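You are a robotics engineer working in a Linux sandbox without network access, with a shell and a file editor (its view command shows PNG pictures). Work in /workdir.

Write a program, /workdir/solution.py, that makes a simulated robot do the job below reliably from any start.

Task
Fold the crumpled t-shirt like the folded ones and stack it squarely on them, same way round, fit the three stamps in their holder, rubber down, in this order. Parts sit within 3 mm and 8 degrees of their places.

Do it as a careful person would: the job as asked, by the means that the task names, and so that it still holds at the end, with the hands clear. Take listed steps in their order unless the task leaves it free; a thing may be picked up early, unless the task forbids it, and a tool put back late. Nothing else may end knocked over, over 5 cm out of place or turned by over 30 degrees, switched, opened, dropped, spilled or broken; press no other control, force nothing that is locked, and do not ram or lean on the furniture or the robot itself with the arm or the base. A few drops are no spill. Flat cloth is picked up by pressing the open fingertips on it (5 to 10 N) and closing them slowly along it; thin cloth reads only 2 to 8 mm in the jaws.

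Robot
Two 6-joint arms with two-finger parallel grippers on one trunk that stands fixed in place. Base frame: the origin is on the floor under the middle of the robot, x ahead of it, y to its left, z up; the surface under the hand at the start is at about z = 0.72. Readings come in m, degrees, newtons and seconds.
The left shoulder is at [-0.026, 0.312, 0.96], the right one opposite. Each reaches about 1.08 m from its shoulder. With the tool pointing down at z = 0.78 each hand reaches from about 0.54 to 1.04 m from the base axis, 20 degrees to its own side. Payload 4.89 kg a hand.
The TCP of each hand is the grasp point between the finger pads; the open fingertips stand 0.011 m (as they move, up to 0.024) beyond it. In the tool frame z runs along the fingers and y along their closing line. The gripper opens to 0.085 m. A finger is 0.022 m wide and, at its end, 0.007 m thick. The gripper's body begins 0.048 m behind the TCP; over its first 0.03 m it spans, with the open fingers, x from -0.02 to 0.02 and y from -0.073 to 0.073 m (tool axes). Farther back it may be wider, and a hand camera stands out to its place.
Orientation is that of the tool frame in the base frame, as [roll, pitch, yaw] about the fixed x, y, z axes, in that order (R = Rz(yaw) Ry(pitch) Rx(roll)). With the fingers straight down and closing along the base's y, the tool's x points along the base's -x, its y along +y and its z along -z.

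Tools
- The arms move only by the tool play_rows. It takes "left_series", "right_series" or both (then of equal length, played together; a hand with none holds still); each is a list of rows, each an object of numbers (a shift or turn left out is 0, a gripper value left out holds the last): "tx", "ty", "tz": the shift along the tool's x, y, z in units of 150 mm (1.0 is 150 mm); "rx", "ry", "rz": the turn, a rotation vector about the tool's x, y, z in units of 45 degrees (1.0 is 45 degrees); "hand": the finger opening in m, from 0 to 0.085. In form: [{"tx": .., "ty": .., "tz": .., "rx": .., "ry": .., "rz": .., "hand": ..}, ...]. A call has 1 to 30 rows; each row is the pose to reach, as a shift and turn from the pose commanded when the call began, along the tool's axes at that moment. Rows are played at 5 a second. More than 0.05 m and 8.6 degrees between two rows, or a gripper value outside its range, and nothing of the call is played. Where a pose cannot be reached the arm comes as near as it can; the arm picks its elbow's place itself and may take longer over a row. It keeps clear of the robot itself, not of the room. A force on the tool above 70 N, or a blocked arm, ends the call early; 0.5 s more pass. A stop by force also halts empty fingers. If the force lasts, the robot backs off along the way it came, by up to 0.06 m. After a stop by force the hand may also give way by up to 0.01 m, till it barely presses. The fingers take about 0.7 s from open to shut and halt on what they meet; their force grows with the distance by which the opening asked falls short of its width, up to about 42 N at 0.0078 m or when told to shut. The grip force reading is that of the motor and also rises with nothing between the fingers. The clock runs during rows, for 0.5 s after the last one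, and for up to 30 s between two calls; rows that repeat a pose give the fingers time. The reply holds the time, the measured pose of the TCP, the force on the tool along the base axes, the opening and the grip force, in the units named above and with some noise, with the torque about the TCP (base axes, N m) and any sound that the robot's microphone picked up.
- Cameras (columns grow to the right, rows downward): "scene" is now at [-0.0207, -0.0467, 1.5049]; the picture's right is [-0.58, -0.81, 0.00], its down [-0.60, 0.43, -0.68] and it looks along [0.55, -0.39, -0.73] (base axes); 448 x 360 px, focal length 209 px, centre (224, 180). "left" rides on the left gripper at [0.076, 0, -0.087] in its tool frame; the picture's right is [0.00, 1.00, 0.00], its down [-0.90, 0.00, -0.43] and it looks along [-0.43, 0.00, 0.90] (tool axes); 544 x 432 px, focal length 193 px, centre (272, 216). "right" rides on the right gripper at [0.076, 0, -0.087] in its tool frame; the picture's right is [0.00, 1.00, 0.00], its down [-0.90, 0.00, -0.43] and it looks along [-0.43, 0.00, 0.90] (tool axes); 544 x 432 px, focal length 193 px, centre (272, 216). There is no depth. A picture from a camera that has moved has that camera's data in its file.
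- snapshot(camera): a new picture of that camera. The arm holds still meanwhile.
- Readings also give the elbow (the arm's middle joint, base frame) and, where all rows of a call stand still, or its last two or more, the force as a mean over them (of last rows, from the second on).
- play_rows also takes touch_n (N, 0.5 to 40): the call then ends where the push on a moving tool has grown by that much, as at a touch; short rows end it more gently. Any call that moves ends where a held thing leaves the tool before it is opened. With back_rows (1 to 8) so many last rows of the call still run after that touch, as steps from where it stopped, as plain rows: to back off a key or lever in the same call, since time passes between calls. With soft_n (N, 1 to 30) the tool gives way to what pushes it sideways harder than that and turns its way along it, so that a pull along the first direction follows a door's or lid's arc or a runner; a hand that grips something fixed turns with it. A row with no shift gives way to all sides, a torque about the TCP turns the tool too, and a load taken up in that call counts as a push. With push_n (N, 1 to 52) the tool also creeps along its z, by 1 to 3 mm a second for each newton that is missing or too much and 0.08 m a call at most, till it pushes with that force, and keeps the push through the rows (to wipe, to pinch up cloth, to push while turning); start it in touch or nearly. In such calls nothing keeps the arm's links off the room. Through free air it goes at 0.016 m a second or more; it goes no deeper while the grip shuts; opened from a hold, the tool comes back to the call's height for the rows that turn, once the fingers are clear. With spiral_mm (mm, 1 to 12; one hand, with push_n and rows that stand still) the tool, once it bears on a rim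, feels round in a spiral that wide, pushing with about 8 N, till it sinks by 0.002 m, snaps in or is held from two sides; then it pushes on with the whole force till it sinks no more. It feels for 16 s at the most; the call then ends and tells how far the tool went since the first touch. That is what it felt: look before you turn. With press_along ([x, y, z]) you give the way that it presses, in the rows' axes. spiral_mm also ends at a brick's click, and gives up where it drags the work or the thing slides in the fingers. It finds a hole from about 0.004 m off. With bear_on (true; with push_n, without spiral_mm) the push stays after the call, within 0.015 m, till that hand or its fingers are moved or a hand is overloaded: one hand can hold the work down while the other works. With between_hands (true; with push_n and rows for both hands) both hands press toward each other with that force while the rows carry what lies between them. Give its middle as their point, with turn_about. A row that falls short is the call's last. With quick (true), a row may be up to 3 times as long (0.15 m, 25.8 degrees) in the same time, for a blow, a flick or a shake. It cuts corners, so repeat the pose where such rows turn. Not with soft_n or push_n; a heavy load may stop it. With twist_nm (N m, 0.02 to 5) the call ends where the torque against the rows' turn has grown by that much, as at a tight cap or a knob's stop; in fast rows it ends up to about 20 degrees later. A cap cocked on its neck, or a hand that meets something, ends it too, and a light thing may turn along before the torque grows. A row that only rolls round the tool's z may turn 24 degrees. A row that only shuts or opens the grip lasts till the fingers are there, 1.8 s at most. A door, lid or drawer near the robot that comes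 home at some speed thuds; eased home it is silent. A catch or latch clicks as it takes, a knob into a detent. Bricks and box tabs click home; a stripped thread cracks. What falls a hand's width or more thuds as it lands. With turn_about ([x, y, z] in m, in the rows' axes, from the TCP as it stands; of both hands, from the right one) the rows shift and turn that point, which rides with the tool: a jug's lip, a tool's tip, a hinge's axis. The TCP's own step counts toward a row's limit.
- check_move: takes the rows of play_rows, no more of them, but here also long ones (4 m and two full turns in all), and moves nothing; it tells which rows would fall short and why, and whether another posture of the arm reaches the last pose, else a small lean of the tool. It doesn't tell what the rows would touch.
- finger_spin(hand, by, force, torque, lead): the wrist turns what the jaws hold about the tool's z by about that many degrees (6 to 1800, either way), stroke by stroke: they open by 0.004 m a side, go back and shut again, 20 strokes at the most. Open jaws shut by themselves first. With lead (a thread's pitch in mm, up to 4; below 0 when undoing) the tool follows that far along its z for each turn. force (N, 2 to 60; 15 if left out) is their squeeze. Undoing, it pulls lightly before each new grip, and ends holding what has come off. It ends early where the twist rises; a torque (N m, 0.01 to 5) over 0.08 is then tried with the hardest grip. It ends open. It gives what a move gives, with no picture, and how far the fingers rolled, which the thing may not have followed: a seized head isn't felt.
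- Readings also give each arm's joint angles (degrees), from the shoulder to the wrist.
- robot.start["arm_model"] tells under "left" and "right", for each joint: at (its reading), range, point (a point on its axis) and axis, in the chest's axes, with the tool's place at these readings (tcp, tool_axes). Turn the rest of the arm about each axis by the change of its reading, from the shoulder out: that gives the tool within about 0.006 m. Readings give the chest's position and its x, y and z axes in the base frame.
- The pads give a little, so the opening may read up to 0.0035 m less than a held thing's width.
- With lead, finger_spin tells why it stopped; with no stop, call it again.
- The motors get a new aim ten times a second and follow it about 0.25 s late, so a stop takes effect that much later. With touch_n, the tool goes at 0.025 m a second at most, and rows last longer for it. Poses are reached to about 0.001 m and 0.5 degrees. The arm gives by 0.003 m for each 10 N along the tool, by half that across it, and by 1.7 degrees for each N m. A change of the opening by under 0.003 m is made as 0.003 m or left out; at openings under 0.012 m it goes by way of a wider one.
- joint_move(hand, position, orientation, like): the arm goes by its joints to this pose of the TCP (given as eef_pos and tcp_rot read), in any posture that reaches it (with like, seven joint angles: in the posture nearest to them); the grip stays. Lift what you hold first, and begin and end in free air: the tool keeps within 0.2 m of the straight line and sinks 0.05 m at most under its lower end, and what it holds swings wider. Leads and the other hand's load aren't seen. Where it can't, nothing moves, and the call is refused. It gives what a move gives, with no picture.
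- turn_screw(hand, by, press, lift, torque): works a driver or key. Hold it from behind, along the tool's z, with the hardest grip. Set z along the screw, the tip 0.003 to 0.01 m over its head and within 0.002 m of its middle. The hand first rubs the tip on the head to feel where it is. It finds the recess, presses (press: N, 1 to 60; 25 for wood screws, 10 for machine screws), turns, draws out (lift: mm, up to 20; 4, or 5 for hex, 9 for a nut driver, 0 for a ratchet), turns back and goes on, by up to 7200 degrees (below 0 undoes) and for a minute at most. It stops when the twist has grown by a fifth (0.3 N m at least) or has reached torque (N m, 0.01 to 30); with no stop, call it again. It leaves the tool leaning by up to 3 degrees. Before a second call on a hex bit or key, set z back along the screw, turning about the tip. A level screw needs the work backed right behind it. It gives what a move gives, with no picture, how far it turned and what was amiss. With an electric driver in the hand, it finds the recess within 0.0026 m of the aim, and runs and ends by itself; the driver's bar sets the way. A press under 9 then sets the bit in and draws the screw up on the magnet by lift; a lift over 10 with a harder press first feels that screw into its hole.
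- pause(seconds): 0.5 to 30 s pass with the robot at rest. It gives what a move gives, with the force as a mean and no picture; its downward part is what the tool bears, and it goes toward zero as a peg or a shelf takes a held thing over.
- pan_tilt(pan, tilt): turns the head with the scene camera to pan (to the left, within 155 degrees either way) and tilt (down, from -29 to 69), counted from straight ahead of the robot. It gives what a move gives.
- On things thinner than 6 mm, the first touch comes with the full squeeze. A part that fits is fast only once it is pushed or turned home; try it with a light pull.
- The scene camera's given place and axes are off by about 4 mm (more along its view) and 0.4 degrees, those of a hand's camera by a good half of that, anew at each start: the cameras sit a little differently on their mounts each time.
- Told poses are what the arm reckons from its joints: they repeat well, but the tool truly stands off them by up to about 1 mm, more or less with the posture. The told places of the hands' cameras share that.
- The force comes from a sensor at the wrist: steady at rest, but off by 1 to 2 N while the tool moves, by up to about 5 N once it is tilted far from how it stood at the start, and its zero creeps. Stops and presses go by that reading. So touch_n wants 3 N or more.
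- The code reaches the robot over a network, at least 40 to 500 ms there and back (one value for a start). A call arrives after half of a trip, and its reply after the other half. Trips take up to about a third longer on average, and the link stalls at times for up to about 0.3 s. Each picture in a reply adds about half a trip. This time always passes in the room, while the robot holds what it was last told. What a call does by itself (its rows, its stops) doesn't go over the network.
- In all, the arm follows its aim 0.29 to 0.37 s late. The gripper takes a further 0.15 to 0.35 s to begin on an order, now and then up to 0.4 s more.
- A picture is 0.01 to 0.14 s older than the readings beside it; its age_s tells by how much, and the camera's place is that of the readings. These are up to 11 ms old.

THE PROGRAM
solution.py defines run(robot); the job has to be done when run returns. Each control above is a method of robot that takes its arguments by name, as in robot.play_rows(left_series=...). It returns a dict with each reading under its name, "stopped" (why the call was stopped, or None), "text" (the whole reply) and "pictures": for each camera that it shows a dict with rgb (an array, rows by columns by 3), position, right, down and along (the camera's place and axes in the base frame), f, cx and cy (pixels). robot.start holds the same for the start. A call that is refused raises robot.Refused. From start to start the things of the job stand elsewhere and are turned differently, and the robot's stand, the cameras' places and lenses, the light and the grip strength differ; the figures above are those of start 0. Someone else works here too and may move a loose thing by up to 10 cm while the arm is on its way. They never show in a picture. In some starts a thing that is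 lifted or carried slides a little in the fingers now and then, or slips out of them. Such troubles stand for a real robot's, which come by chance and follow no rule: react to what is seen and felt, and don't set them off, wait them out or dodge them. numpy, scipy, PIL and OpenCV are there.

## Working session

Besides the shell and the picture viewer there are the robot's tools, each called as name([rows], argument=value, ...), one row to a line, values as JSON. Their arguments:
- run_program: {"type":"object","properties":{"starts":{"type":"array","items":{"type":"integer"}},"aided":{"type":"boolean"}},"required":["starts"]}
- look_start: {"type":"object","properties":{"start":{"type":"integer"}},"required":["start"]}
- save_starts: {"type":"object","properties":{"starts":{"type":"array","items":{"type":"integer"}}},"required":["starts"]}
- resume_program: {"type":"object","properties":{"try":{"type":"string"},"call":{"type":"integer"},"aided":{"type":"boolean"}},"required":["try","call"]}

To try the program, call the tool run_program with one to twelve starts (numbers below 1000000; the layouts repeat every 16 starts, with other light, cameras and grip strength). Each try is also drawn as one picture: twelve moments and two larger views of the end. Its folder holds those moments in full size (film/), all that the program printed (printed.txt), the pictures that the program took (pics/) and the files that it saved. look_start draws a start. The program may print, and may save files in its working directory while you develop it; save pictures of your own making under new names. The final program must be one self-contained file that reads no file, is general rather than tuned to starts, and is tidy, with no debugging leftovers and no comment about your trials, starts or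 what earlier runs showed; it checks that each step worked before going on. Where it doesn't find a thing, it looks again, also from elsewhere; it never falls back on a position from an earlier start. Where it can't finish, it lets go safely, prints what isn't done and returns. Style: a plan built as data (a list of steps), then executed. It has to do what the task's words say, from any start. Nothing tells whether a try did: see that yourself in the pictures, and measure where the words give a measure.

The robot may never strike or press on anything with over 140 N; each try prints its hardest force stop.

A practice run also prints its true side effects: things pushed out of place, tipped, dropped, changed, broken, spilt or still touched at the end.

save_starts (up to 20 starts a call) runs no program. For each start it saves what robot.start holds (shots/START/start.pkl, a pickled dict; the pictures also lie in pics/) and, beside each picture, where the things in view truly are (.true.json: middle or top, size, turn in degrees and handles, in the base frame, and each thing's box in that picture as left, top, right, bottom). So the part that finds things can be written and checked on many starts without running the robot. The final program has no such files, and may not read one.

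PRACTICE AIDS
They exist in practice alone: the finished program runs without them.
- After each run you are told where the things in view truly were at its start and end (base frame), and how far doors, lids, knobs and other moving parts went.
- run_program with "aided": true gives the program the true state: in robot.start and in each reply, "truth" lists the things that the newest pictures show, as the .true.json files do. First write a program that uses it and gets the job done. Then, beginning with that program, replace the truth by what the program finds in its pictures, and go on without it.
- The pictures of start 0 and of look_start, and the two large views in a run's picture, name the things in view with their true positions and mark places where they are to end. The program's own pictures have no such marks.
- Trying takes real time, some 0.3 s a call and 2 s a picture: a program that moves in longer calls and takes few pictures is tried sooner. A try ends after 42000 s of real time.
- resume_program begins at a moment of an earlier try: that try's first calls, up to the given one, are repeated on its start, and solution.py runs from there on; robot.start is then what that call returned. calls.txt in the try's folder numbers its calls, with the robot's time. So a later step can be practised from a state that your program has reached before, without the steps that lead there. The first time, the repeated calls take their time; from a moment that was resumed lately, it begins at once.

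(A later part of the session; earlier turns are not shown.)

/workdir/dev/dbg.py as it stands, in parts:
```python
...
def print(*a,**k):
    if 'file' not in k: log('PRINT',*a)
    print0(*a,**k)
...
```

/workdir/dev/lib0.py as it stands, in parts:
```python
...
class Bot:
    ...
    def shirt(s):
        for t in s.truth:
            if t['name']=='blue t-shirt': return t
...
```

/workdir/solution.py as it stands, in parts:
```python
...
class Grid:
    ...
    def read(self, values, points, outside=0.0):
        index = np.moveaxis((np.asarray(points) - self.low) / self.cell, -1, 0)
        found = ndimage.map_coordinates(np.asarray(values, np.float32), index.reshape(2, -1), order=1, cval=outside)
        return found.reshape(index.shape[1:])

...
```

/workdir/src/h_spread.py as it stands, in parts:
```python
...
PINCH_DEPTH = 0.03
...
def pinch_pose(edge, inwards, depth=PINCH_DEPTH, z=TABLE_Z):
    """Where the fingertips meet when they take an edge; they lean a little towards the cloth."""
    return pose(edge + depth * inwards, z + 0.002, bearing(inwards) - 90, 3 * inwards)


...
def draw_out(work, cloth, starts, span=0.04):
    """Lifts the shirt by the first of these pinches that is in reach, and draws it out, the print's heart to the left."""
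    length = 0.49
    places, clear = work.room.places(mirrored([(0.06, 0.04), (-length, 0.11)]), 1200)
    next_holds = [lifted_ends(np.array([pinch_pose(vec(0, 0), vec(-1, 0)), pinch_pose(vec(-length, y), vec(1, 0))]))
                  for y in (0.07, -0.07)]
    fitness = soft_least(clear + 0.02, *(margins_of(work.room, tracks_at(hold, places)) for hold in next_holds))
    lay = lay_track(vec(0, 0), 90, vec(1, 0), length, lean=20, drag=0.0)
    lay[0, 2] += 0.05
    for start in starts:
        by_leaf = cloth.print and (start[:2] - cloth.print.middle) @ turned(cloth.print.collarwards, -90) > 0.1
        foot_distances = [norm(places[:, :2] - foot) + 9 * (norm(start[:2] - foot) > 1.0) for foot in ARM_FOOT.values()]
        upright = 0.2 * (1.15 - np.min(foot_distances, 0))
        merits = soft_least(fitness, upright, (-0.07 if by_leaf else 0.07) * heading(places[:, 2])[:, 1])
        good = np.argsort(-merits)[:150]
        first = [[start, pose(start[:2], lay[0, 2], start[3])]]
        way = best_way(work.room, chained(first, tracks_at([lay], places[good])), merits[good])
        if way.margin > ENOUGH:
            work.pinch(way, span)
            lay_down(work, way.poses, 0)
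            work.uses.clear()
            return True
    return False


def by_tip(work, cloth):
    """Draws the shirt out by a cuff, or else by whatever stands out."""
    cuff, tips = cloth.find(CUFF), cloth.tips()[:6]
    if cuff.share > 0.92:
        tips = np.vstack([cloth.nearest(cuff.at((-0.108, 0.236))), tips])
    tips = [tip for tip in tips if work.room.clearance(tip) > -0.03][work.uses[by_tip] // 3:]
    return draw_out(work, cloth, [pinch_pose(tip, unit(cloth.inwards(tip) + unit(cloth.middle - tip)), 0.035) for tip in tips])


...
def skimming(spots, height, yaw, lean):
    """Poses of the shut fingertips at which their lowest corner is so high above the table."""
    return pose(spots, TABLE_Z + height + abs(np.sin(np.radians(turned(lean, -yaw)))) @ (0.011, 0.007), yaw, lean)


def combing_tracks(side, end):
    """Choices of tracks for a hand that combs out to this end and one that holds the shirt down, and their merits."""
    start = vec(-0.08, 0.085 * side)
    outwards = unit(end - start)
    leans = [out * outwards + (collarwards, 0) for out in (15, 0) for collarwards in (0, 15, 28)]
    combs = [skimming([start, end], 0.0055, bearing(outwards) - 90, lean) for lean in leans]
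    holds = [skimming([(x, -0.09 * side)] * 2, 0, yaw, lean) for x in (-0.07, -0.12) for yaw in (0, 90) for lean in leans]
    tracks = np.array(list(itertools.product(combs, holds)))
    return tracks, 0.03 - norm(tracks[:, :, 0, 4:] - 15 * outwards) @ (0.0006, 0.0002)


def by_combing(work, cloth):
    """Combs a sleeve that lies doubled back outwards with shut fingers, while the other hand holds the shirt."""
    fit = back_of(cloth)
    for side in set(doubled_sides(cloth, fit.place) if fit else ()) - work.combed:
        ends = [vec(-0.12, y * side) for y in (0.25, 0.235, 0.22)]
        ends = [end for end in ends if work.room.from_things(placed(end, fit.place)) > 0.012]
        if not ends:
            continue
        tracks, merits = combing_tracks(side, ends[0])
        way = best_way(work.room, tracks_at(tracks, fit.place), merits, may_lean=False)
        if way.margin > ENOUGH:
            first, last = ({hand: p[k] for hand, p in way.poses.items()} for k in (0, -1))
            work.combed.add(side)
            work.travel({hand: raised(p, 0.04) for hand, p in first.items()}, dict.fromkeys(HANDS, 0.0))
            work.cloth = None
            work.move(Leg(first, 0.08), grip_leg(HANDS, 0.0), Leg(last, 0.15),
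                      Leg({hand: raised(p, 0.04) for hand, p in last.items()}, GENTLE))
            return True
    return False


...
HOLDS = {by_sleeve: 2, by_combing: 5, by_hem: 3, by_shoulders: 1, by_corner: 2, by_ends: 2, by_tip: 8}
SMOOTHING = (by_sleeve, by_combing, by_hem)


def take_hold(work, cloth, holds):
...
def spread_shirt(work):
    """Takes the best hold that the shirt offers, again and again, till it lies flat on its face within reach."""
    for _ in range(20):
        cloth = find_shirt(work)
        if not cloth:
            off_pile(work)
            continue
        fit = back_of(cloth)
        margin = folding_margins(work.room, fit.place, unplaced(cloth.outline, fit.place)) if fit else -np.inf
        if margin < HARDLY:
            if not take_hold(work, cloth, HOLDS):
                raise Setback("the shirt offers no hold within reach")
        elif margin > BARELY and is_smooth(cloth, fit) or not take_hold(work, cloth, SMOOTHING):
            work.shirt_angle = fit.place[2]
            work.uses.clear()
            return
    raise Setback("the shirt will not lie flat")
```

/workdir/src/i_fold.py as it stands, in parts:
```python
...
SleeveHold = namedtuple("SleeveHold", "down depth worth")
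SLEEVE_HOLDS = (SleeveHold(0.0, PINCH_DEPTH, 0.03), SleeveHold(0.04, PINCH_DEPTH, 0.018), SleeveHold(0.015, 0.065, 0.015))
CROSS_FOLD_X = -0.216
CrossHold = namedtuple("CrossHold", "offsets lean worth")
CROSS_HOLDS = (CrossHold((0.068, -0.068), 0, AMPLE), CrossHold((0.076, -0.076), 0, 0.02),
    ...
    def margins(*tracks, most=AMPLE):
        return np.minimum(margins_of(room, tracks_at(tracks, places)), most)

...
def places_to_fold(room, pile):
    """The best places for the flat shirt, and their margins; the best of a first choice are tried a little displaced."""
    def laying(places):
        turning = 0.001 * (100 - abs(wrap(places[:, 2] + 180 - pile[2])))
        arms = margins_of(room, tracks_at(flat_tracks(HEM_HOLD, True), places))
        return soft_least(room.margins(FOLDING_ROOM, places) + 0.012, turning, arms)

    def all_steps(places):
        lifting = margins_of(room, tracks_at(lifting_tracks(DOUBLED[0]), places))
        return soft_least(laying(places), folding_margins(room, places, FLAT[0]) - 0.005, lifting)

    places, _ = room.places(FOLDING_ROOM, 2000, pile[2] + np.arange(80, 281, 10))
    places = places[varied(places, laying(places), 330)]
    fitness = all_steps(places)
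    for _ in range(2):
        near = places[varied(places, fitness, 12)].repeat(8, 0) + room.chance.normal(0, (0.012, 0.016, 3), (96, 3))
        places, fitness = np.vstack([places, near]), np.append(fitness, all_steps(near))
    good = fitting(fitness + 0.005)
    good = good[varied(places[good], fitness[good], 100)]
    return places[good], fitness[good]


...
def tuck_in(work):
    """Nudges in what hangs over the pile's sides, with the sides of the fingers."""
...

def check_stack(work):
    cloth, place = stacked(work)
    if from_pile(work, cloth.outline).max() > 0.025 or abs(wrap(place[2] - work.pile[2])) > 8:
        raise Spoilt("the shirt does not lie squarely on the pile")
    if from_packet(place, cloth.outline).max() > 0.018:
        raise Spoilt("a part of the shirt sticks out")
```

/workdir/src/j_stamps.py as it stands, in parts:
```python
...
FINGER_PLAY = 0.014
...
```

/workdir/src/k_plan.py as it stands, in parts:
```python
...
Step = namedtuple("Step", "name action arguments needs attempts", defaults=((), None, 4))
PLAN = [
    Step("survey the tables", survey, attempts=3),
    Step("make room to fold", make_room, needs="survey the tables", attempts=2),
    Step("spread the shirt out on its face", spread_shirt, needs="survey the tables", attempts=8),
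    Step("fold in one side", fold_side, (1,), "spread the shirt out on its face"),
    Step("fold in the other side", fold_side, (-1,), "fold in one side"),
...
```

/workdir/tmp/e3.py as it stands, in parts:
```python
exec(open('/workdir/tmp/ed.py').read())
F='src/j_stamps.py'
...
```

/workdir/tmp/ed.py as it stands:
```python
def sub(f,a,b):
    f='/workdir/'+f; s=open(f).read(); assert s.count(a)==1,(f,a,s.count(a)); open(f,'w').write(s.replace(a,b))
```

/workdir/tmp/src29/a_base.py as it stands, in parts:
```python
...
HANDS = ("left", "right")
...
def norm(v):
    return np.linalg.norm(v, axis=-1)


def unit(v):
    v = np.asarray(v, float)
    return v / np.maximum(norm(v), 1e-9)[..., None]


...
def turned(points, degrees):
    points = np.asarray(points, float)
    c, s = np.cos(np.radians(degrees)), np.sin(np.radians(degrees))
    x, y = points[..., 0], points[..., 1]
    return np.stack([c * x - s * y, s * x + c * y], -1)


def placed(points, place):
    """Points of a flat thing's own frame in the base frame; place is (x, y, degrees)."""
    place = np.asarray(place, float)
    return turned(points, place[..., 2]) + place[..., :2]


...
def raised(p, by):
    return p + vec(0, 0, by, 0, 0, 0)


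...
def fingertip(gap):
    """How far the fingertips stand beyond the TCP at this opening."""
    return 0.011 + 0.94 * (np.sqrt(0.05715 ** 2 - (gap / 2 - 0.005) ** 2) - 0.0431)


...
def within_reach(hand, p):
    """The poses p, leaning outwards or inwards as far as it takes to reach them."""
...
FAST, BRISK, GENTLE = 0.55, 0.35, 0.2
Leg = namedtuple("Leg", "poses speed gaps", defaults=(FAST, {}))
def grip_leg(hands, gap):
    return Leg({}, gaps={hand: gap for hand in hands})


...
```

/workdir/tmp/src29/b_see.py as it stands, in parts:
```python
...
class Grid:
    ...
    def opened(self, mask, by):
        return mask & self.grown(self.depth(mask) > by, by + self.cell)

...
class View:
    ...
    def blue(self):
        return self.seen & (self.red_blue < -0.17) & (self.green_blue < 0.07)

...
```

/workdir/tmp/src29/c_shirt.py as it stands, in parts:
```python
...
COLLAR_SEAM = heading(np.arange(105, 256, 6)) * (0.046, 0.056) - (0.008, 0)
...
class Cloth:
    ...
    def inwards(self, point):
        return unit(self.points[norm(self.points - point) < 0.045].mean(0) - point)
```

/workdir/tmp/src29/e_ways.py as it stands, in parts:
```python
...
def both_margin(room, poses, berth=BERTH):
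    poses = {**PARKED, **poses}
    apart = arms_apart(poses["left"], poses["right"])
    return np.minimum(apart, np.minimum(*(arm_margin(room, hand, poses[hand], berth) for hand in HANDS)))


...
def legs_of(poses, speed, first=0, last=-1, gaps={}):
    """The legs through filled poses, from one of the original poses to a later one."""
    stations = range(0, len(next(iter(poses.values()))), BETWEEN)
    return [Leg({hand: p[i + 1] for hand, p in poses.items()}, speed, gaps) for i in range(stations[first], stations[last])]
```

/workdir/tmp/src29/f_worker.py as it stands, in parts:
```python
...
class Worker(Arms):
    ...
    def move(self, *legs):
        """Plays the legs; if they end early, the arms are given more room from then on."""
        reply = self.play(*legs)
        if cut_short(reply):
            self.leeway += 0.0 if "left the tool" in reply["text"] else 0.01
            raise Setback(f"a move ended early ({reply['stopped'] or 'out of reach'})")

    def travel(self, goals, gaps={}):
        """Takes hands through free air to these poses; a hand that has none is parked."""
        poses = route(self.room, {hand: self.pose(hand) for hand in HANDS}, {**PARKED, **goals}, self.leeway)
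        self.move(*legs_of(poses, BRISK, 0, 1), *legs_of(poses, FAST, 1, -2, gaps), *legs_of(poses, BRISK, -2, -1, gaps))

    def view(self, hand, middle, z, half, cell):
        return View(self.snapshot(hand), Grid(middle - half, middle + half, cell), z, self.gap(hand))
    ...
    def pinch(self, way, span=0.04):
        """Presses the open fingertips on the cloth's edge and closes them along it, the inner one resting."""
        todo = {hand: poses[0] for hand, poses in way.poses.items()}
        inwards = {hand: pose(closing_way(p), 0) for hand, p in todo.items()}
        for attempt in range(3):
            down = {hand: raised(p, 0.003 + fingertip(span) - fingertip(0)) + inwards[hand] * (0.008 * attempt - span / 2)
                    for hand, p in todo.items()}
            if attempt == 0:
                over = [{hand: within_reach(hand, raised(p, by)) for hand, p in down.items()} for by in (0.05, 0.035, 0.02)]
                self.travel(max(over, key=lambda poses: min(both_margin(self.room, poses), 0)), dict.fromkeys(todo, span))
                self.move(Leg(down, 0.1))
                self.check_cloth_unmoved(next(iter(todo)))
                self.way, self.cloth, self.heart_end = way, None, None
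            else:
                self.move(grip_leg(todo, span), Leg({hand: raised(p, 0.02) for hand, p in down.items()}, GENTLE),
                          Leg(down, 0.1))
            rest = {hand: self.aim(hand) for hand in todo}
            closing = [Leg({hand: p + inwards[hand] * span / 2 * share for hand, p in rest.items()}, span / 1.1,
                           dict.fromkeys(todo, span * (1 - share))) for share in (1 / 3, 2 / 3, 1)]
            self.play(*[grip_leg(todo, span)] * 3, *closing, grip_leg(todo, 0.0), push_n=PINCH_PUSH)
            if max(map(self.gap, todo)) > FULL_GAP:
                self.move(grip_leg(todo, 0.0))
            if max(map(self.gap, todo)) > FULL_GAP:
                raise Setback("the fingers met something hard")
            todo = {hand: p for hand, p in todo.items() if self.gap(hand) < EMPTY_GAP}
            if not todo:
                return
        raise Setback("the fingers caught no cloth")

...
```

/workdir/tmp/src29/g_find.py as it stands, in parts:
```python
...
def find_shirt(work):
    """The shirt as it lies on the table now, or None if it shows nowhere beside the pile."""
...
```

```bash
cd /workdir; cat src/g_find.py src/j_stamps.py; sed -n 1,60p src/a_base.py
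```

```text
# ---------------------------------------------------------------- steps: looking round

def overviews(camera, pictures, balance):
    gap = OPEN if camera in HANDS else None
    return [View({**picture, "balance": balance}, ROOM_GRID, TABLE_Z, gap) for picture in pictures]


def survey(work):
    """Maps the tables from several places, and tells the pile from the crumpled shirt."""
    for x, y, z in itertools.islice(work.vantages, 4):
        work.travel({hand: pose((x, y * SIDE[hand]), z) for hand in HANDS}, dict.fromkeys(HANDS, OPEN))
        for hand in HANDS:
            work.overviews[hand].append(work.snapshot(hand))
        if not work.overviews["scene"]:
            work.call("pan_tilt", pan=0, tilt=55)
            work.overviews["scene"].append(work.snapshot("scene"))
    views = []
    for camera, pictures in work.overviews.items():
        work.balances[camera] = colour_balance(overviews(camera, pictures, 0))
        views += overviews(camera, pictures, work.balances[camera])
    work.room = room = Room(views)
    if len(room.shirts) < 2:
        raise Setback("the pile and the crumpled shirt are not both in view")
    for pile in room.shirts[:4]:
        with contextlib.suppress(Setback):
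            work.pile = find_pile(work, room.middle(pile))
            heap = next(piece for piece in room.shirts if piece is not pile)
            work.shirt_near = room.middle(heap)
            room.settle(pile, heap)
            work.flat_places = places_to_fold(room, work.pile)
            return
    raise Setback("none of the shirts in view is folded")


def find_pile(work, near):
    """The place of the pile's top shirt."""
    for height in (0.33, 0.42):
        cloth = Cloth(work.look(near, height, PILE_Z - 0.004, 0.26, 0.0015))
        fit, near = cloth.packet(), cloth.middle
        if cloth.whole:
            break
    if not fit or fit.share < 0.85 or not 0.031 < cloth.area < 0.045:
        raise Setback("the pile is not in view")
    return fit.place


def from_packet(place, points):
    """How far points lie outside the edges of a folded shirt at this place."""
    return np.max(abs(unplaced(points, place) - PACKET_MIDDLE) - vec(PACKET_LENGTH, PACKET_WIDTH) / 2, -1)


def from_pile(work, points):
    return from_packet(work.pile, points)


def find_shirt(work):
    """The shirt as it lies on the table now, or None if it shows nowhere beside the pile."""
    if work.cloth:
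        return work.cloth
    elsewhere = [vec(0.55, y) for y in (0.0, 0.5, -0.5, 0.95, -0.95)]
    for near in [work.shirt_near] + sorted(elsewhere, key=lambda spot: norm(spot - work.shirt_near)):
        with contextlib.suppress(Setback):
            for height, turn in ((0.53, 0), (0.53, 0), (0.6, 70)):
                view = work.look(near, height, TABLE_Z + 0.008, turn=turn)
                points = view.grid.points
                work.cloth = Cloth(view, (from_pile(work, points) < 0.035) | (work.room.clearance(points) < -0.12))
                work.shirt_near = near = work.cloth.middle
                if work.cloth.whole and norm(near - points.mean((0, 1))) < 0.15:
                    break
        if work.cloth:
            return work.cloth


def find_holder(work):
    """Measures the holder's place and tells which way round it stands."""
    room = work.room
    round_pile = placed(PACKET_MIDDLE + 0.25 * heading(np.arange(0, 360, 90)), work.pile)
    for near in [room.middle(piece) for piece in room.holders[:3]] + list(round_pile):
        with contextlib.suppress(Setback):
            rough = holder_in(work.look(near, 0.28, RIM_Z, 0.25), near)
            views = work.look_closely(rough[:2], RIM_Z, 0.14, 0.0007, rough[2])
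            work.holder = agreed_place([pockets_matched(view, holder_in(view, rough[:2])) for view in views], 360)
            return
    raise Setback("the holder is not in view")


def agreed_place(places, symmetry):
    first, second = places
    turn = wrap(second[2] - first[2], symmetry)
    if norm(second[:2] - first[:2]) > 0.014 or abs(turn) > 10:
        raise Setback("two views disagree")
    return vec(*(first[:2] + second[:2]) / 2, first[2] + turn / 2)


def find_stamp(work, stamp):
    """The stamp's place, and the close views of it."""
    offsets = [vec(-0.05, 0)] + [radius * heading(angle) for radius in (0.17, 0.33) for angle in range(210, -150, -60)]
    for spot in [*work.stamps_near.get(stamp.name, ()), *placed(offsets, (*work.holder[:2], work.pile[2]))]:
        with contextlib.suppress(Setback):
            overview = work.look(spot, 0.25, TABLE_Z + STAMP_HEIGHT, 0.33, 0.0012)
            seen = {each.name: marks for each in STAMPS if (marks := marks_in(overview, each))}
            work.stamps_near.update(seen)
            for mark in sorted(seen.get(stamp.name, ()), key=lambda mark: norm(mark - spot))[:2]:
                with contextlib.suppress(Setback):
                    views = list(work.look_closely(mark, TABLE_Z + STAMP_HEIGHT, 0.085, 0.0005))
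                    return agreed_place([stamp_in(view, stamp, mark) for view in views], stamp.symmetry), views
    raise Setback(f"the {stamp.name} stamp is not in view")


# ---------------------------------------------------------------- steps: fitting the stamps

TIP_HEIGHT = 0.016
FINGER_PLAY = 0.014


def from_holder(work, place):
    return np.max(abs(unplaced(place[:2], work.holder)) - HOLDER_SIZE / 2)


def floor_at(work, place):
    return RIM_Z if from_holder(work, place) < 0 else TABLE_Z


def free_spot(work, *margins):
    """The spot nearest to the holder at which a stamp stands clear of everything, and within these margins."""
    room, points = work.room, work.room.grid.points
    stamps = [norm(points - spot) - 0.085 for spots in work.stamps_near.values() for spot in spots]
    reach = 0.2 - abs(reach_to(points) - 0.58)
    free = np.min([room.clear_depth - 0.06, room.tall_distance - 0.16, reach, *stamps, *margins], 0)
    return points.reshape(-1, 2)[np.argmax(np.minimum(free, 0) - 0.02 * norm(points - work.holder[:2]))]


def room_for_grip(work, views, stamp, place, yaw, width):
    """The margin of the open fingers to what stands round the stamp, and of the gripper's body to the pile."""
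    grid = views[0].grid
    standing = sum(view.blue() | view.wooden() & ~view.orange() for view in views) == len(views)
    own = abs(unplaced(grid.points, place)) < np.ptp(stamp.shape[0], axis=0) / 2 + 0.004
    fingers = [(x, side * (width + FINGER_PLAY + y) / 2) for x in (-0.011, 0, 0.011) for y in (0, 0.022) for side in (1, -1)]
    free = -grid.read(grid.depth(grid.opened(standing & ~own.all(-1), 0.003)), placed(fingers, (*place[:2], yaw)), -1)
    body = placed([(x, y) for x in (-0.08, 0.02) for y in (-0.07, 0, 0.07)], (*place[:2], yaw))
    return 2 * min(free.min(), 0.02) - 0.01 * np.sum(from_pile(work, body) < 0.01)


def lowest_path(work, stamp, start, end):
    """A waypoint, and the height at which the stamp then passes the holder, the other stamps and the pile."""
    vias = (start + end) / 2 + Grid((-0.2, -0.2), (0.21, 0.21), 0.025).points.reshape(-1, 2)
    paths = np.vstack([np.linspace(start, vias, 12), np.linspace(vias, end, 12)])

    def too_near(distances, wanted):
        return distances.min(0) < min(wanted, distances[0, 0] - 0.002, distances[-1, 0] - 0.002)

    heights = np.full(len(vias), RIM_Z + 0.011)
    for name in {rest.name for rest in STAMPS} - {stamp.name}:
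        spots = work.stamps_near.get(name)
        heights[np.any([too_near(norm(paths - spot), 0.072) for spot in spots], 0) if spots else ...] = PILE_Z + 0.005
    heights[too_near(from_pile(work, paths), 0.06)] = PILE_Z + 0.07
    astray = too_near(work.room.tall_distance_at(paths), 0.15)
    best = np.argmin(heights + astray + 0.05 * (norm(vias - start) + norm(vias - end)))
    return vias[best], heights[best]


def stamp_way(work, stamp, place, views, spot, floor):
    """The best way from a grip on the stamp down to a spot on this floor, where it stands square with the holder."""
    via, height = lowest_path(work, stamp, place[:2], spot)
    path, first = [place[:2], place[:2], via, spot, spot, spot], floor_at(work, place)
    tips = TIP_HEIGHT + vec(first, *[height + 0.005 * (first > TABLE_Z)] * 3, floor + 0.017, floor)
    tracks, merits = [], []
    for angle, width in stamp.widths.items():
        merit = room_for_grip(work, views, stamp, place, place[2] + angle, width) - (width - min(stamp.widths.values()))
        for turn in wrap(work.holder[2] - place[2] + np.arange(0, 360, stamp.symmetry)):
            yaws = place[2] + angle + turn * vec(0, 0, 0.5, 1, 1, 1)
            tracks.append([pose(path, tips + fingertip(width) - fingertip(0), yaws)])
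            merits.append(merit)
    way = best_way(work.room, tracks, vec(*merits), may_lean=False)
    if way.margin < ENOUGH - 0.02:
        raise Setback(f"the {stamp.name} stamp is out of reach")
    return way


def grip_stamp(work, stamp, place, way):
    (hand, poses), = way.poses.items()
    width = stamp.widths[min(stamp.widths, key=lambda angle: abs(wrap(poses[0, 3] - place[2] - angle, 180)))]
    work.travel({hand: raised(poses[0], 0.045)}, {hand: width + FINGER_PLAY})
    view = work.view(hand, place[:2], floor_at(work, place) + STAMP_HEIGHT, 0.04, 0.001)
    mark_near(view, stamp, place[:2], 0.012)
    work.move(Leg({hand: raised(poses[0], 0.022)}, 0.1))
    if cut_short(work.play(Leg({hand: poses[0]}, 0.03), touch_n=7)):
        raise Setback("a finger met something beside the stamp")
    work.way = way
    work.move(grip_leg([hand], width - 0.01))
    if abs(work.gap(hand) + 0.001 - width) > 0.004:
        raise Setback(f"the fingers do not hold the {stamp.name} stamp squarely")


def touch_down(work, hand, p, push):
    """Lowers the hand till it pushes so hard, and tells how far above the pose p it then is."""
    work.play(Leg({hand: raised(p, -0.007)}, 0.015), touch_n=push)
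    return work.pose(hand)[2] - p[2]


def set_down(work, way, in_pocket):
    """Sets the stamp down. On a rim it feels round for the pocket; if it stops even higher, it is taken back."""
    (hand, poses), = way.poses.items()
    work.carry(*legs_of(way.poses, 0.1, 0, 1), *legs_of(way.poses, GENTLE, 1, 3), *legs_of(way.poses, 0.1, 3, 4))
    proud = touch_down(work, hand, poses[-1], 5)
    if in_pocket and proud > RIM_Z - POCKET_Z + 0.001:
        work.carry(*legs_of({hand: raised(poses[::-1], proud)}, GENTLE, 0, 4))
        touch_down(work, hand, poses[0], 5)
        work.release(FINGER_PLAY)
        raise Setback("the stamp has shifted in the fingers")
    if in_pocket and proud > 0.003:
        work.play(Leg({hand: work.aim(hand)}), push_n=12, spiral_mm=7)
    if not work.holds(hand):
        raise Setback("the stamp slipped out of the fingers")
    work.release(FINGER_PLAY)


def pressed_home(work, stamp, hand):
    """Presses on the stamp in its pocket with shut fingers, and tells whether its top is as low as it should be."""
    seated = pose(placed(stamp.pocket, work.holder), POCKET_Z + STAMP_HEIGHT + fingertip(0), work.pose(hand)[3])
    work.move(Leg({hand: raised(seated, 0.04)}, GENTLE), grip_leg([hand], 0.0), Leg({hand: raised(seated, 0.012)}, 0.1))
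    proud = touch_down(work, hand, seated, 8)
    work.move(Leg({hand: raised(seated, 0.05)}, GENTLE))
    return abs(proud) < 0.0025


def move_stamp(work, stamp, place, views, spot, floor):
    """Takes the stamp from its place to the spot, and tells which hand did."""
    way = stamp_way(work, stamp, place, views, spot, floor)
    grip_stamp(work, stamp, place, way)
    set_down(work, way, floor == POCKET_Z)
    work.room.note([place[:2]], [spot])
    work.stamps_near[stamp.name] = [spot]
    return next(iter(way.poses))


def fit_stamp(work, stamp):
    """Fits a stamp in its pocket; one that may be leaning on the holder is first stood on the table."""
    place, views = find_stamp(work, stamp)
    if from_holder(work, place) < 0.025:
        move_stamp(work, stamp, place, views, free_spot(work), TABLE_Z)
        place, views = find_stamp(work, stamp)
    hand = move_stamp(work, stamp, place, views, placed(stamp.pocket, work.holder), POCKET_Z)
    if not pressed_home(work, stamp, hand):
        raise Setback(f"the {stamp.name} stamp does not sit in its pocket")


def make_room(work):
    """Where the table is tight for folding the shirt, sets aside the stamps that stand in the way."""
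    room, grid = work.room, work.room.grid
    if work.flat_places[1][0] > 0.003:
        return
    find_holder(work)
    spots = [find_stamp(work, stamp)[0][:2] for stamp in STAMPS]
    room.note(taken=spots)
    places, _ = places_to_fold(room, work.pile)
    room.note(put=spots)
    needed = grid.depth(joined([grid.inside(placed(FOLDING_ROOM, place)) for place in places[:5]], grid))
    for stamp, spot in zip(STAMPS, spots):
        if grid.read(needed, spot) > -0.045:
            move_stamp(work, stamp, *find_stamp(work, stamp), free_spot(work, -needed - 0.1), TABLE_Z)
    work.flat_places = places_to_fold(room, work.pile)
import contextlib
import itertools
from collections import Counter, namedtuple

import cv2
import numpy as np
from scipy import ndimage
from scipy.spatial import cKDTree
from scipy.spatial.transform import Rotation

HANDS = ("left", "right")
TABLE_Z = 0.72
OPEN, EMPTY_GAP = 0.085, 0.0006


class Setback(Exception):
    """An action did not work out; the scene has to be looked at anew."""


class Spoilt(Setback):
    """What earlier steps had achieved is lost."""


# ---------------------------------------------------------------- geometry

def vec(*numbers):
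    return np.array(numbers, float)


def norm(v):
    return np.linalg.norm(v, axis=-1)


def unit(v):
    v = np.asarray(v, float)
    return v / np.maximum(norm(v), 1e-9)[..., None]


def dot(a, b):
    return np.einsum("...i,...i", a, b)[..., None]


def heading(degrees):
    angle = np.radians(degrees)
    return np.stack([np.cos(angle), np.sin(angle)], -1)


def level(degrees):
    return np.concatenate([heading(degrees), np.zeros(np.shape(degrees) + (1,))], -1)


def bearing(v):
    v = np.asarray(v)
    return np.degrees(np.arctan2(v[..., 1], v[..., 0]))


def wrap(degrees, period=360.0):
    return (degrees + period / 2) % period - period / 2
```

```bash
cd /workdir; cat dev/dbg.py dev/see.py dev/build.sh; cp -r src tmp/src31; sh dev/build.sh; awk 'length>120{print FILENAME":"FNR": "length}' src/*.py; python - <<'E'
import re,ast
s=open('solution.py').read()
t=ast.parse(s)
names=set()
for n in ast.walk(t):
    if isinstance(n,(ast.FunctionDef,ast.ClassDef)): names.add(n.name)
for n in t.body:
    if isinstance(n,ast.Assign):
        for m in ast.walk(n.targets[0]):
            if isinstance(m,ast.Name): names.add(m.id)
print([n for n in names if len(re.findall(r'\b'+n+r'\b',s))<2])
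E
```

```text
# ---- dev harness
import time, json, traceback, inspect
LOG=open('log.txt','w'); T0=time.time(); CAP=100
np.set_printoptions(precision=3,suppress=True,linewidth=200)
def log(*a,**k): print(*a,file=LOG,flush=True)
HEAPS={0:(.462,-.886),1:(.362,-.058),2:(.385,-.039),3:(.429,-.774),4:(.363,-.822),5:(.376,-.895),6:(.852,-.318),7:(.39,-.868),8:(.392,-.117),9:(.364,-.062),10:(.344,-.027),11:(.424,-.176),12:(.462,-.009),13:(.355,-.019),14:(.41,-.075),15:(.326,-.047)}
SKIP={'play_rows','f','call','snapshot','view','play','move','travel','run','run0','<module>','<listcomp>','<genexpr>','<lambda>','where','w'}
def where(n=2):
    f=inspect.currentframe().f_back; out=[]
    while f and len(out)<n and f.f_code.co_name not in('run0','run'):
        if f.f_code.co_name not in SKIP: out.append(f.f_code.co_name)
        f=f.f_back
    return '-'.join(out[::-1])
class Spy:
    def __init__(s,robot):
        s.r=robot; s.start=robot.start; s.Refused=robot.Refused; s.n=0; s.true={}; s.note(s.start); s.last=s.start
    def note(s,r):
        for t in r.get('truth',[]):
            if t['name']=='folded blue t-shirt' and t['centre'][2]<.74: continue
            s.true[t['name']]=t
    def layout(s):
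        c=s.true['blue t-shirt']['centre'][:2]; return min(HEAPS,key=lambda k:norm(vec(*HEAPS[k])-c))
    def __getattr__(s,name):
        def f(**k):
            t=time.time()
            if t-T0>CAP*60: raise RuntimeError('time cap')
            try: r=getattr(s.r,name)(**k)
            except s.Refused as e: log('REFUSED',name,e); raise
            s.n+=1; s.note(r)
            if 'left_eef_pos' in r: s.last=r
            if name=='check_move': return r
            if name=='snapshot':
                sh=s.true.get('blue t-shirt'); tag=where()
                log(s.n,'snap',k['camera'],tag,*([sh.get('lies_open'),sh.get('top_z')] if sh else []))
                p=dict(r['pictures'][k['camera']]); fn='s%03d_%s_%s'%(s.n,k['camera'],tag)
                cv2.imwrite(fn+'.png',p.pop('rgb')[:,:,::-1]); p={a:np.array(b).tolist() for a,b in p.items()}
                if sh and 'own_corners' in sh: p['own']=sh['own_corners']+[sh['neck']]
                p['gap']=s.last.get(k['camera']+'_finger_gap',0); p['joints']=[s.last[h+'_eef_pos']+s.last[h+'_tcp_rot'] for h in HANDS]; json.dump(s.true,open('true%03d.json'%s.n,'w'))
                json.dump(p,open(fn+'.json','w')); return r
            log(s.n,where(1),*['%s=%s'%(a.replace('_series','')[:5],b if 'series' not in a else len(b)) for a,b in k.items() if a!='quick'],'real %.0f'%(time.time()-t),'t',r.get('t'),(r.get('stopped') or '').replace('stopped in row','STOP').replace('the force on the tool changed by as much as was asked','touch').split('; the commanded')[0][:110],
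              *['%s %s F%s g%s/%s'%(h[0],r.get(h+'_eef_pos'),r.get(h+'_contact_force'),r.get(h+'_finger_gap'),r.get(h+'_grasp_force')) for h in HANDS if h+'_series' in k])
            extra=[l for l in r['text'].split('\n') if l and not l.startswith(('t:','left_','right_','chest','head','left joints','right joints','stopped in'))]
            if extra: log('     ',extra)
            return r
        return f
Worker_check=Worker.check_cloth_unmoved
def traced(fn,show):
    def w(*a,**k):
        t=time.process_time(); r=fn(*a,**k); log('  #',where(1),fn.__name__,show(r,*a),'cpu %.1f'%(time.process_time()-t)); return r
    return w
def why(room,poses):
    P={**PARKED,**poses}; T={'apart':arms_apart(P['left'],P['right'])}
    for h,p in poses.items():
        st=posture(h,p).stretch; m=arm_margin(room,h,p)
        T.update({h[0]+'far':STRETCH_LIMIT+.01-st,h[0]+'near':st-STRETCH_LEAST,h[0]+'roll':.002*(ROLL_LIMIT-abs(roll(h,p))),h[0]+'self':clear_of_itself(arm_links(h,p)),h[0]+'tall':np.where(m<arm_margin(None,h,p),m,1.)})
    return ','.join('%s@%.1f:%.0f'%(k,T[k].argmin()/BETWEEN,T[k].min()*1000) for k in sorted(T,key=lambda k:T[k].min())[:2])
best_way=traced(best_way,lambda r,room,*a:'%.3f %s %s'%(r.margin,why(room,r.poses),{h:(p[0,:4].round(2).tolist(),p[-1].round(2).tolist()) for h,p in r.poses.items()}))
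Cloth.find=traced(Cloth.find,lambda r,c,sh,*a:'%s %.2f %s area %.2f print %s'%([k for k,v in globals().items() if v is sh],r.share,r.place,c.area/SHIRT_AREA,bool(c.print)))
Cloth.packet=traced(Cloth.packet,lambda r,c:r and '%.2f %s area %.4f'%(r.share,r.place,c.area))
agreed_place=traced(agreed_place,lambda r,p,s:'%s from %s'%(r.round(4).tolist(),np.round(p,4).tolist()))
stacking_way=traced(stacking_way,lambda r,w,*a:'%.3f %s %s'%(r.margin,why(w.room,r.poses),{h:p[::4].round(2).tolist() for h,p in r.poses.items()}))
places_to_fold=traced(places_to_fold,lambda r,*a:'%s %s'%(r[0][0],r[1][[0,-1]]))
folding_margins=traced(folding_margins,lambda r,*a:'%.3f'%r.max())
lowest_path=traced(lowest_path,lambda r,w,s,a,b:'%s %s %s %.3f %s'%(a,r[0],b,r[1],w.stamps_near))
run0=run; print0=print
def print(*a,**k):
    if 'file' not in k: log('PRINT',*a)
    print0(*a,**k)
def setup(spy): pass
def run(robot):
    global SPY
    SPY=Spy(robot)
    try: setup(SPY); run0(SPY)
    except Exception: log(traceback.format_exc()); print0('CRASH')

def seen(work,tag,target,z1):
    c=Cloth(work.look(placed(PACKET_MIDDLE,target),0.3,z1+.02,0.19,0.0015)); sh=SPY.true['blue t-shirt']; f=c.packet() or Fit(c,DOUBLED,target)
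    o=unplaced(c.outline,target); log('SEEN',SPY.n,tag,target.round(4).tolist(),z1,'x %.3f %.3f y %.3f %.3f'%(o[:,0].min(),o[:,0].max(),o[:,1].min(),o[:,1].max()),'thick %.0f'%((sh['top_z']-z1)*1000),'share %.2f'%(f.share if f else 0),'fit',unplaced(f.place[:2],target),round(wrap(f.place[2]-target[2]),1),SPY.true['folded blue t-shirt']['centre'],SPY.true['folded blue t-shirt']['yaw'])
    log('   corners',unplaced(np.array(sh['corners'])[:,:2],target).round(3).tolist(),'neck',unplaced(sh['neck'][:2],target),round(sh['neck'][2]-z1,3),'print',c.print and (unplaced(c.print.middle,target),round(wrap(bearing(c.print.collarwards)-target[2]))))
    return c,f
def peek(work):
    ch=[]
    for hand,side,lean in itertools.product(HANDS,(1,-1),(55,45)):
        p=tracks_at([[pose((-.11,-.14*side),.875,90*side,(0,lean*side))]],work.pile)[0,0,0]; p[3]-=360*np.round(roll(hand,p)/360)
        ch.append((min(both_margin(work.room,{hand:p}),.03)+.00001*lean,hand,p))
    m,hand,p=max(ch,key=lambda c:c[0])
    if m>0: work.travel({hand:p},{hand:OPEN}); work.snapshot(hand)
def restore(s):
    import pickle
    st=pickle.load(open(f'/workdir/tmp/state{s}.pkl','rb')); room=object.__new__(globals().get('Room0',Room)); room.__dict__=st['room']|{'grid':ROOM_GRID}
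    return room,st
def resumed(robot,S):
    work=Worker(robot); work.room,st=restore(S); work.balances=st['balances']; work.pile=st['pile']; home=st['home']
    work.shirt_angle=home[2]; work.shirt_near=placed(vec(-.2,0),home); return work
#!/bin/sh
cd /workdir; cat src/*.py "$@" > solution.py; python -c "import ast;ast.parse(open('solution.py').read())"; wc -l solution.py
2133 solution.py
src/b_see.py:121: 121
src/c_shirt.py:142: 125
src/e_ways.py:214: 126
src/e_ways.py:243: 124
src/f_worker.py:33: 121
src/f_worker.py:68: 122
src/f_worker.py:71: 124
src/f_worker.py:72: 122
src/h_spread.py:43: 122
src/h_spread.py:73: 127
src/h_spread.py:240: 122
src/i_fold.py:7: 122
src/i_fold.py:88: 121
src/i_fold.py:275: 123
src/j_stamps.py:31: 125
[]
```

```bash
cd /workdir; for x in b_see.py:121 c_shirt.py:142 e_ways.py:214 e_ways.py:243; do f=${x%:*}; n=${x#*:}; echo "--- $x"; sed -n "$((n-3)),$((n+2))p" src/$f; done; grep -n "tuck\|OVERHANG" src/*.py
```

```text
--- b_see.py:121

def colour_balance(views):
    """What has to be added to one camera's log colours to give the shirts in its views their usual tint."""
    tints = np.vstack([np.dstack([view.red_green, 0 * view.light, -view.green_blue])[view.grid.opened(view.blue(), 0.02)]
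                       for view in views])
    return np.clip(SHIRT_TINT - np.median(tints, 0), -0.1, 0.1) if len(tints) > 150 else np.zeros(3)
--- c_shirt.py:142
        """How far to the left of a place the collar's seam shows, as a dark line."""
        lines = np.clip(self.shading(0.001, 0.003), -0.015, 0.015) * (self.grid.depth(self.mask) > 0.004)
        shifts = Grid((-0.036, -0.046), (0.021, 0.047), 0.002).points.reshape(-1, 1, 2)
        darkness = [self.grid.read(lines, placed(turned(COLLAR_SEAM, turn) + shifts, place)).mean(-1) for turn in (-8, 0, 8)]
        return shifts[np.max(darkness, 0).argmax(), 0, 1]

--- e_ways.py:214
    """By how much a route lacks the leeway; near its ends it need not have more room than these have."""
    poses = finely(poses)
    margins = both_margin(room, poses, TRAVEL_BERTH)
    wanted = [margins[end] + 0.2 * np.min([norm(p[:, :3] - p[end, :3]) + (norm(p[-1] - p[0]) < 1) for p in poses.values()], 0)
              for end in (0, -1)]
    return np.max(np.minimum(leeway, np.minimum(*wanted)) - margins)
--- e_ways.py:243
def legs_of(poses, speed, first=0, last=-1, gaps={}):
    """The legs through filled poses, from one of the original poses to a later one."""
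    stations = range(0, len(next(iter(poses.values()))), BETWEEN)
    return [Leg({hand: p[i + 1] for hand, p in poses.items()}, speed, gaps) for i in range(stations[first], stations[last])]
src/i_fold.py:16:OVERHANG = 0.013
src/i_fold.py:263:def tuck_in(work):
src/i_fold.py:268:        if overhang.max() > OVERHANG:
src/k_plan.py:17:    Step("tuck in its sides", tuck_in, needs="stack the shirt on the pile", attempts=2),
```

```bash
cd /workdir; cat > tmp/e32.py <<'E'
exec(open('/workdir/tmp/ed.py').read())
import re
# drop tuck_in
s=open('src/i_fold.py').read()
a=s.index('def tuck_in(work):'); b=s.index('def check_stack(work):')
s=s[:a]+s[b:]; s=s.replace('OVERHANG = 0.013\n','')
open('src/i_fold.py','w').write(s)
sub('src/k_plan.py','''    Step("tuck in its sides", tuck_in, needs="stack the shirt on the pile", attempts=2),\n''','')
# comb: open while lifting
sub('src/h_spread.py','''            work.move(Leg(first, 0.08), grip_leg(HANDS, 0.0), Leg(last, 0.15),
                      Leg({hand: raised(p, 0.04) for hand, p in last.items()}, GENTLE))
''','''            work.move(Leg(first, 0.08), grip_leg(HANDS, 0.0), Leg(last, 0.15), grip_leg(HANDS, 0.024),
                      Leg({hand: raised(p, 0.06) for hand, p in last.items()}, 0.1))
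''')
sub('src/h_spread.py','''    """Combs a sleeve that lies doubled back outwards with shut fingers, while the other hand holds the shirt."""
''','''    """Combs a doubled sleeve outwards while the other hand holds the shirt; then both open, to shed snagged cloth."""
''')
# time limit
sub('src/h_spread.py','''    for _ in range(20):
        cloth = find_shirt(work)
''','''    for _ in range(20):
        if work.readings["t"] > SPREADING_TIME:
            break
        cloth = find_shirt(work)
''')
sub('src/h_spread.py','''SMOOTHING = (by_sleeve, by_combing, by_hem)
''','''SMOOTHING = (by_sleeve, by_combing, by_hem)
SPREADING_TIME = 1000
''')
# long lines
sub('src/b_see.py','''    tints = np.vstack([np.dstack([view.red_green, 0 * view.light, -view.green_blue])[view.grid.opened(view.blue(), 0.02)]
                       for view in views])
''','''    masks = [view.grid.opened(view.blue(), 0.02) for view in views]
    tints = np.vstack([np.dstack([view.red_green, 0 * view.light, -view.green_blue])[mask]
                       for view, mask in zip(views, masks)])
''')
sub('src/c_shirt.py','''        darkness = [self.grid.read(lines, placed(turned(COLLAR_SEAM, turn) + shifts, place)).mean(-1) for turn in (-8, 0, 8)]
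''','''        darkness = [self.grid.read(lines, placed(turned(COLLAR_SEAM, turn) + shifts, place)).mean(-1)
                    for turn in (-8, 0, 8)]
''')
sub('src/e_ways.py','''    wanted = [margins[end] + 0.2 * np.min([norm(p[:, :3] - p[end, :3]) + (norm(p[-1] - p[0]) < 1) for p in poses.values()], 0)
              for end in (0, -1)]
''','''    gone = [np.min([norm(p[:, :3] - p[end, :3]) + (norm(p[-1] - p[0]) < 1) for p in poses.values()], 0)
            for end in (0, -1)]
    wanted = [margins[end] + 0.2 * gone[end] for end in (0, -1)]
''')
sub('src/e_ways.py','''    return [Leg({hand: p[i + 1] for hand, p in poses.items()}, speed, gaps) for i in range(stations[first], stations[last])]
''','''    return [Leg({hand: p[i + 1] for hand, p in poses.items()}, speed, gaps)
            for i in range(stations[first], stations[last])]
''')
sub('src/f_worker.py','''        self.move(*legs_of(poses, BRISK, 0, 1), *legs_of(poses, FAST, 1, -2, gaps), *legs_of(poses, BRISK, -2, -1, gaps))
''','''        self.move(*legs_of(poses, BRISK, 0, 1), *legs_of(poses, FAST, 1, -2, gaps),
                  *legs_of(poses, BRISK, -2, -1, gaps))
''')
sub('src/f_worker.py','''        for attempt in range(3):
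            down = {hand: raised(p, 0.003 + fingertip(span) - fingertip(0)) + inwards[hand] * (0.008 * attempt - span / 2)
                    for hand, p in todo.items()}
            if attempt == 0:
                over = [{hand: within_reach(hand, raised(p, by)) for hand, p in down.items()} for by in (0.05, 0.035, 0.02)]
                self.travel(max(over, key=lambda poses: min(both_margin(self.room, poses), 0)), dict.fromkeys(todo, span))
''','''        hover = 0.003 + fingertip(span) - fingertip(0)
        for attempt in range(3):
            down = {hand: raised(p, hover) + inwards[hand] * (0.008 * attempt - span / 2) for hand, p in todo.items()}
            if attempt == 0:
                over = max(({hand: within_reach(hand, raised(p, by)) for hand, p in down.items()}
                            for by in (0.05, 0.035, 0.02)), key=lambda poses: min(both_margin(self.room, poses), 0))
                self.travel(over, dict.fromkeys(todo, span))
''')
sub('src/h_spread.py','''    """Lifts the shirt by the first of these pinches that is in reach, and draws it out, the print's heart to the left."""''','''    """Lifts the shirt by the first of these pinches in reach, and draws it out, the print's heart to the left."""''')
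sub('src/h_spread.py','''    return draw_out(work, cloth, [pinch_pose(tip, unit(cloth.inwards(tip) + unit(cloth.middle - tip)), 0.035) for tip in tips])
''','''    starts = [pinch_pose(tip, unit(cloth.inwards(tip) + unit(cloth.middle - tip)), 0.035) for tip in tips]
    return draw_out(work, cloth, starts)
''')
sub('src/h_spread.py','''    holds = [skimming([(x, -0.09 * side)] * 2, 0, yaw, lean) for x in (-0.07, -0.12) for yaw in (0, 90) for lean in leans]
''','''    holds = [skimming([(x, -0.09 * side)] * 2, 0, yaw, lean)
             for x in (-0.07, -0.12) for yaw in (0, 90) for lean in leans]
''')
sub('src/i_fold.py','''SLEEVE_HOLDS = (SleeveHold(0.0, PINCH_DEPTH, 0.03), SleeveHold(0.04, PINCH_DEPTH, 0.018), SleeveHold(0.015, 0.065, 0.015))
''','''SLEEVE_HOLDS = (SleeveHold(0.0, PINCH_DEPTH, 0.03), SleeveHold(0.04, PINCH_DEPTH, 0.018),
                SleeveHold(0.015, 0.065, 0.015))
''')
sub('src/i_fold.py','''    """The best places for the flat shirt, and their margins; the best of a first choice are tried a little displaced."""''','''    """The best places for the flat shirt, and their margins; good places are also tried a little displaced."""''')
sub('src/j_stamps.py','''    fingers = [(x, side * (width + FINGER_PLAY + y) / 2) for x in (-0.011, 0, 0.011) for y in (0, 0.022) for side in (1, -1)]
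''','''    fingers = [(x, side * (width + FINGER_PLAY + y) / 2)
               for x in (-0.011, 0, 0.011) for y in (0, 0.022) for side in (1, -1)]
''')
s=open('src/a_base.py').read()
open('src/a_base.py','w').write('''"""Folds a crumpled t-shirt, stacks it on the folded ones, and fits three stamps in their holder.

The job is the list PLAN at the end of this file. Lengths are in metres and angles in degrees, in the base frame.
"""

'''+s)
E
python tmp/e32.py; sh dev/build.sh; awk 'length>120{print FILENAME":"FNR": "length}' src/*.py; sed -n 60,155p src/a_base.py; cat dev/m24.py; cat dev/mockall.sh
```

```text
2134 solution.py


def wrap(degrees, period=360.0):
    return (degrees + period / 2) % period - period / 2


def turned(points, degrees):
    points = np.asarray(points, float)
    c, s = np.cos(np.radians(degrees)), np.sin(np.radians(degrees))
    x, y = points[..., 0], points[..., 1]
    return np.stack([c * x - s * y, s * x + c * y], -1)


def placed(points, place):
    """Points of a flat thing's own frame in the base frame; place is (x, y, degrees)."""
    place = np.asarray(place, float)
    return turned(points, place[..., 2]) + place[..., :2]


def unplaced(points, place):
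    return turned(np.asarray(points) - place[:2], -place[2])


def mirrored(side):
    """The outline that has this side and its mirror image."""
    return np.vstack([side, np.multiply(side[::-1], (1, -1))])


def other(hand):
    return HANDS[hand == "left"]


# ---------------------------------------------------------------- the arms' build
# A pose is (x, y, z, yaw, lean x, lean y). At yaw 0 the fingers close along the base's y;
# the lean, in degrees, is the way in which they point off the vertical.

SIDE = {"left": 1.0, "right": -1.0}
ARM_FOOT = {hand: vec(0.06, 0.42 * SIDE[hand]) for hand in HANDS}
SHOULDER_Z, UPPER_ARM, FOREARM = 0.96, 0.425, 0.392
WRIST_ASIDE, WRIST_AHEAD, TOOL_LENGTH = 0.134, 0.1, 0.242
STRETCH_LIMIT = 0.80
STRETCH_LEAST = 0.165
ROLL_LIMIT = 163.0
LINK_RADII = vec(0.02, 0.02, 0.037, 0.041, 0.045, 0.045, 0.09, 0.05, 0.097)
TRUNK = np.array([[(0.14, -0.55, 0.785), (0.14, 0.55, 0.785)], [(-0.086, 0, 0.8), (-0.086, 0, 1.5)]])
TRUNK_RADII = vec(0.035, 0.07)


def pose(xy, z, yaw=0.0, lean=(0.0, 0.0)):
    xy, lean = np.asarray(xy, float), np.asarray(lean, float)
    return np.stack(np.broadcast_arrays(xy[..., 0], xy[..., 1], z, yaw, lean[..., 0], lean[..., 1]), -1)


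def raised(p, by):
    return p + vec(0, 0, by, 0, 0, 0)


def tool_axes(p):
    tilt = Rotation.from_rotvec([p[5], -p[4], 0], degrees=True)
    return (tilt * Rotation.from_euler("z", p[3], degrees=True)).as_matrix() @ np.diag([-1.0, 1.0, -1.0])


def pointing(p):
    tilt = np.radians(norm(p[..., 4:]))[..., None]
    return np.concatenate([unit(p[..., 4:]) * np.sin(tilt), -np.cos(tilt)], -1)


def fingertip(gap):
    """How far the fingertips stand beyond the TCP at this opening."""
    return 0.011 + 0.94 * (np.sqrt(0.05715 ** 2 - (gap / 2 - 0.005) ** 2) - 0.0431)


Posture = namedtuple("Posture", "stretch swing joints")


def posture(hand, p):
    """How far the arm is stretched and swung at poses p, and its joints from the TCP to the elbow."""
    along = pointing(p)
    wrist = p[..., :3] - TOOL_LENGTH * along
    out = wrist[..., :2] - ARM_FOOT[hand]
    swing = bearing(out) + SIDE[hand] * np.degrees(np.arcsin(WRIST_ASIDE / np.maximum(norm(out), WRIST_ASIDE)))
    aside = level(swing - 90 * SIDE[hand])
    knuckle = wrist - WRIST_AHEAD * SIDE[hand] * unit(np.cross(aside, along))
    forearm_end = knuckle - WRIST_ASIDE * aside
    shoulder = np.append(ARM_FOOT[hand], SHOULDER_Z)
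    stretch = norm(forearm_end - shoulder)
    line = unit(forearm_end - shoulder)
    ahead = np.minimum((stretch ** 2 + UPPER_ARM ** 2 - FOREARM ** 2) / (2 * stretch), UPPER_ARM)[..., None]
    elbow = shoulder + ahead * line + np.sqrt(UPPER_ARM ** 2 - ahead ** 2) * SIDE[hand] * np.cross(aside, line)
    return Posture(stretch, swing, np.stack([p[..., :3], wrist, knuckle, forearm_end, elbow], -2))


def within_reach(hand, p):
    """The poses p, leaning outwards or inwards as far as it takes to reach them."""
    p = np.array(p, float)
    outwards, most = unit(p[..., :2] - ARM_FOOT[hand]), np.interp(p[..., 2], (0.77, 0.8, 1.05), (35, 55, 80))

OVERHANG=-1; EVER=set()
def doubled_sides(cloth,place): return [s for s in (1,-1) if s not in EVER]
comb0=by_combing
def by_combing(work,cloth):
    r=comb0(work,cloth); EVER.update(work.combed if r or not back_of(cloth) else (1,-1)); return r
HOLDS={(by_combing if k is comb0 else k):v for k,v in HOLDS.items()}; SMOOTHING=(by_sleeve,by_combing)
cd /workdir; printf '%s\n' ${@:-0 1 3 4 5 6 8 9 10 11 13 14} | xargs -P2 -I{} sh -c 'timeout 560 python dev/mock.py {} > tmp/mock{}.out 2>&1'
for L in ${@:-0 1 3 4 5 6 8 9 10 11 13 14}; do echo "== $L $(grep best_way tmp/mock$L/log.txt | head -16| awk '{printf "%s:%s ",substr($2,1,5),$4*1000}') $(grep -c WARN tmp/mock$L/log.txt)W $(grep -o ' t [0-9.]*' tmp/mock$L/log.txt | tail -1)"; grep -E 'PRINT|Error' tmp/mock$L/log.txt | grep -v 'All steps' | uniq | head -3 | cut -c1-150; done
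```

```bash
cd /workdir; python - <<'E'
exec(open('/workdir/tmp/ed.py').read())
sub('src/h_spread.py','''Leg(last, 0.15), grip_leg(HANDS, 0.024),
                      Leg({hand: raised(p, 0.06) for hand, p in last.items()}, 0.1))
''','''Leg(last, 0.15),
                      Leg({hand: raised(p, 0.04) for hand, p in last.items()}, 0.06, dict.fromkeys(HANDS, 0.03)))
''')
E
sh dev/build.sh dev/dbg.py dev/m24.py; time NOISE=1 SEED=3 sh dev/mockall.sh 3 10; grep -h by_combing tmp/mock3/log.txt | cut -c1-200
```

```text
2216 solution.py
== 3 draw_:33 broad:15 lay_f:34 by_co:44 by_co:47 first:42 first:10 first:26 pat_d:76 stamp:111 stamp:93 stamp:103  0W  t 327.0
== 10 stamp:49 draw_:64 broad:36 lay_f:21 by_co:34 by_co:47 first:20 first:4 first:7 pat_d:19 stamp:106 stamp:122 stamp:106  0W  t 373.0
  # by_combing best_way 0.044 rself@0.0:53,apart@0.0:65 {'right': ([0.39, 0.12, 0.75, 27.52], [0.47, -0.03, 0.75, 27.52, 6.93, -13.3]), 'left': ([0.4, 0.3, 0.75, -76.1], [0.4, 0.3, 0.75, -76.1, -7.63,
48 by_combing left=16 right=16 real 0 t 94.2  l [0.3961, 0.3012, 0.7869] F[0.0, 0.0, 0.0] g0.004/15 r [0.3933, 0.1203, 0.7905] F[0.0, 0.0, 0.0] g0.004/15
49 by_combing left=16 right=16 real 0 t 98.4  l [0.3961, 0.3012, 0.7869] F[0.0, 0.0, 0.0] g0.03/15 r [0.4717, -0.0303, 0.7905] F[0.0, 0.0, 0.0] g0.03/15
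  # by_combing best_way 0.047 apart@0.0:67,lnear@1.0:76 {'left': ([0.36, 0.27, 0.75, 0.45], [0.36, 0.44, 0.75, 0.45, -14.67, 11.35]), 'right': ([0.39, 0.1, 0.75, 104.07], [0.39, 0.1, 0.75, 104.07, -0.
52 by_combing left=16 right=16 real 0 t 106.4  l [0.3615, 0.2747, 0.7924] F[0.0, 0.0, 0.0] g0.004/15 r [0.3884, 0.101, 0.7864] F[0.0, 0.0, 0.0] g0.004/15
53 by_combing left=16 right=16 real 0 t 110.6  l [0.3602, 0.4444, 0.7924] F[0.0, 0.0, 0.0] g0.03/15 r [0.3884, 0.101, 0.7864] F[0.0, 0.0, 0.0] g0.03/15
real	2m59.739s
user	4m15.916s
sys	0m1.274s
```

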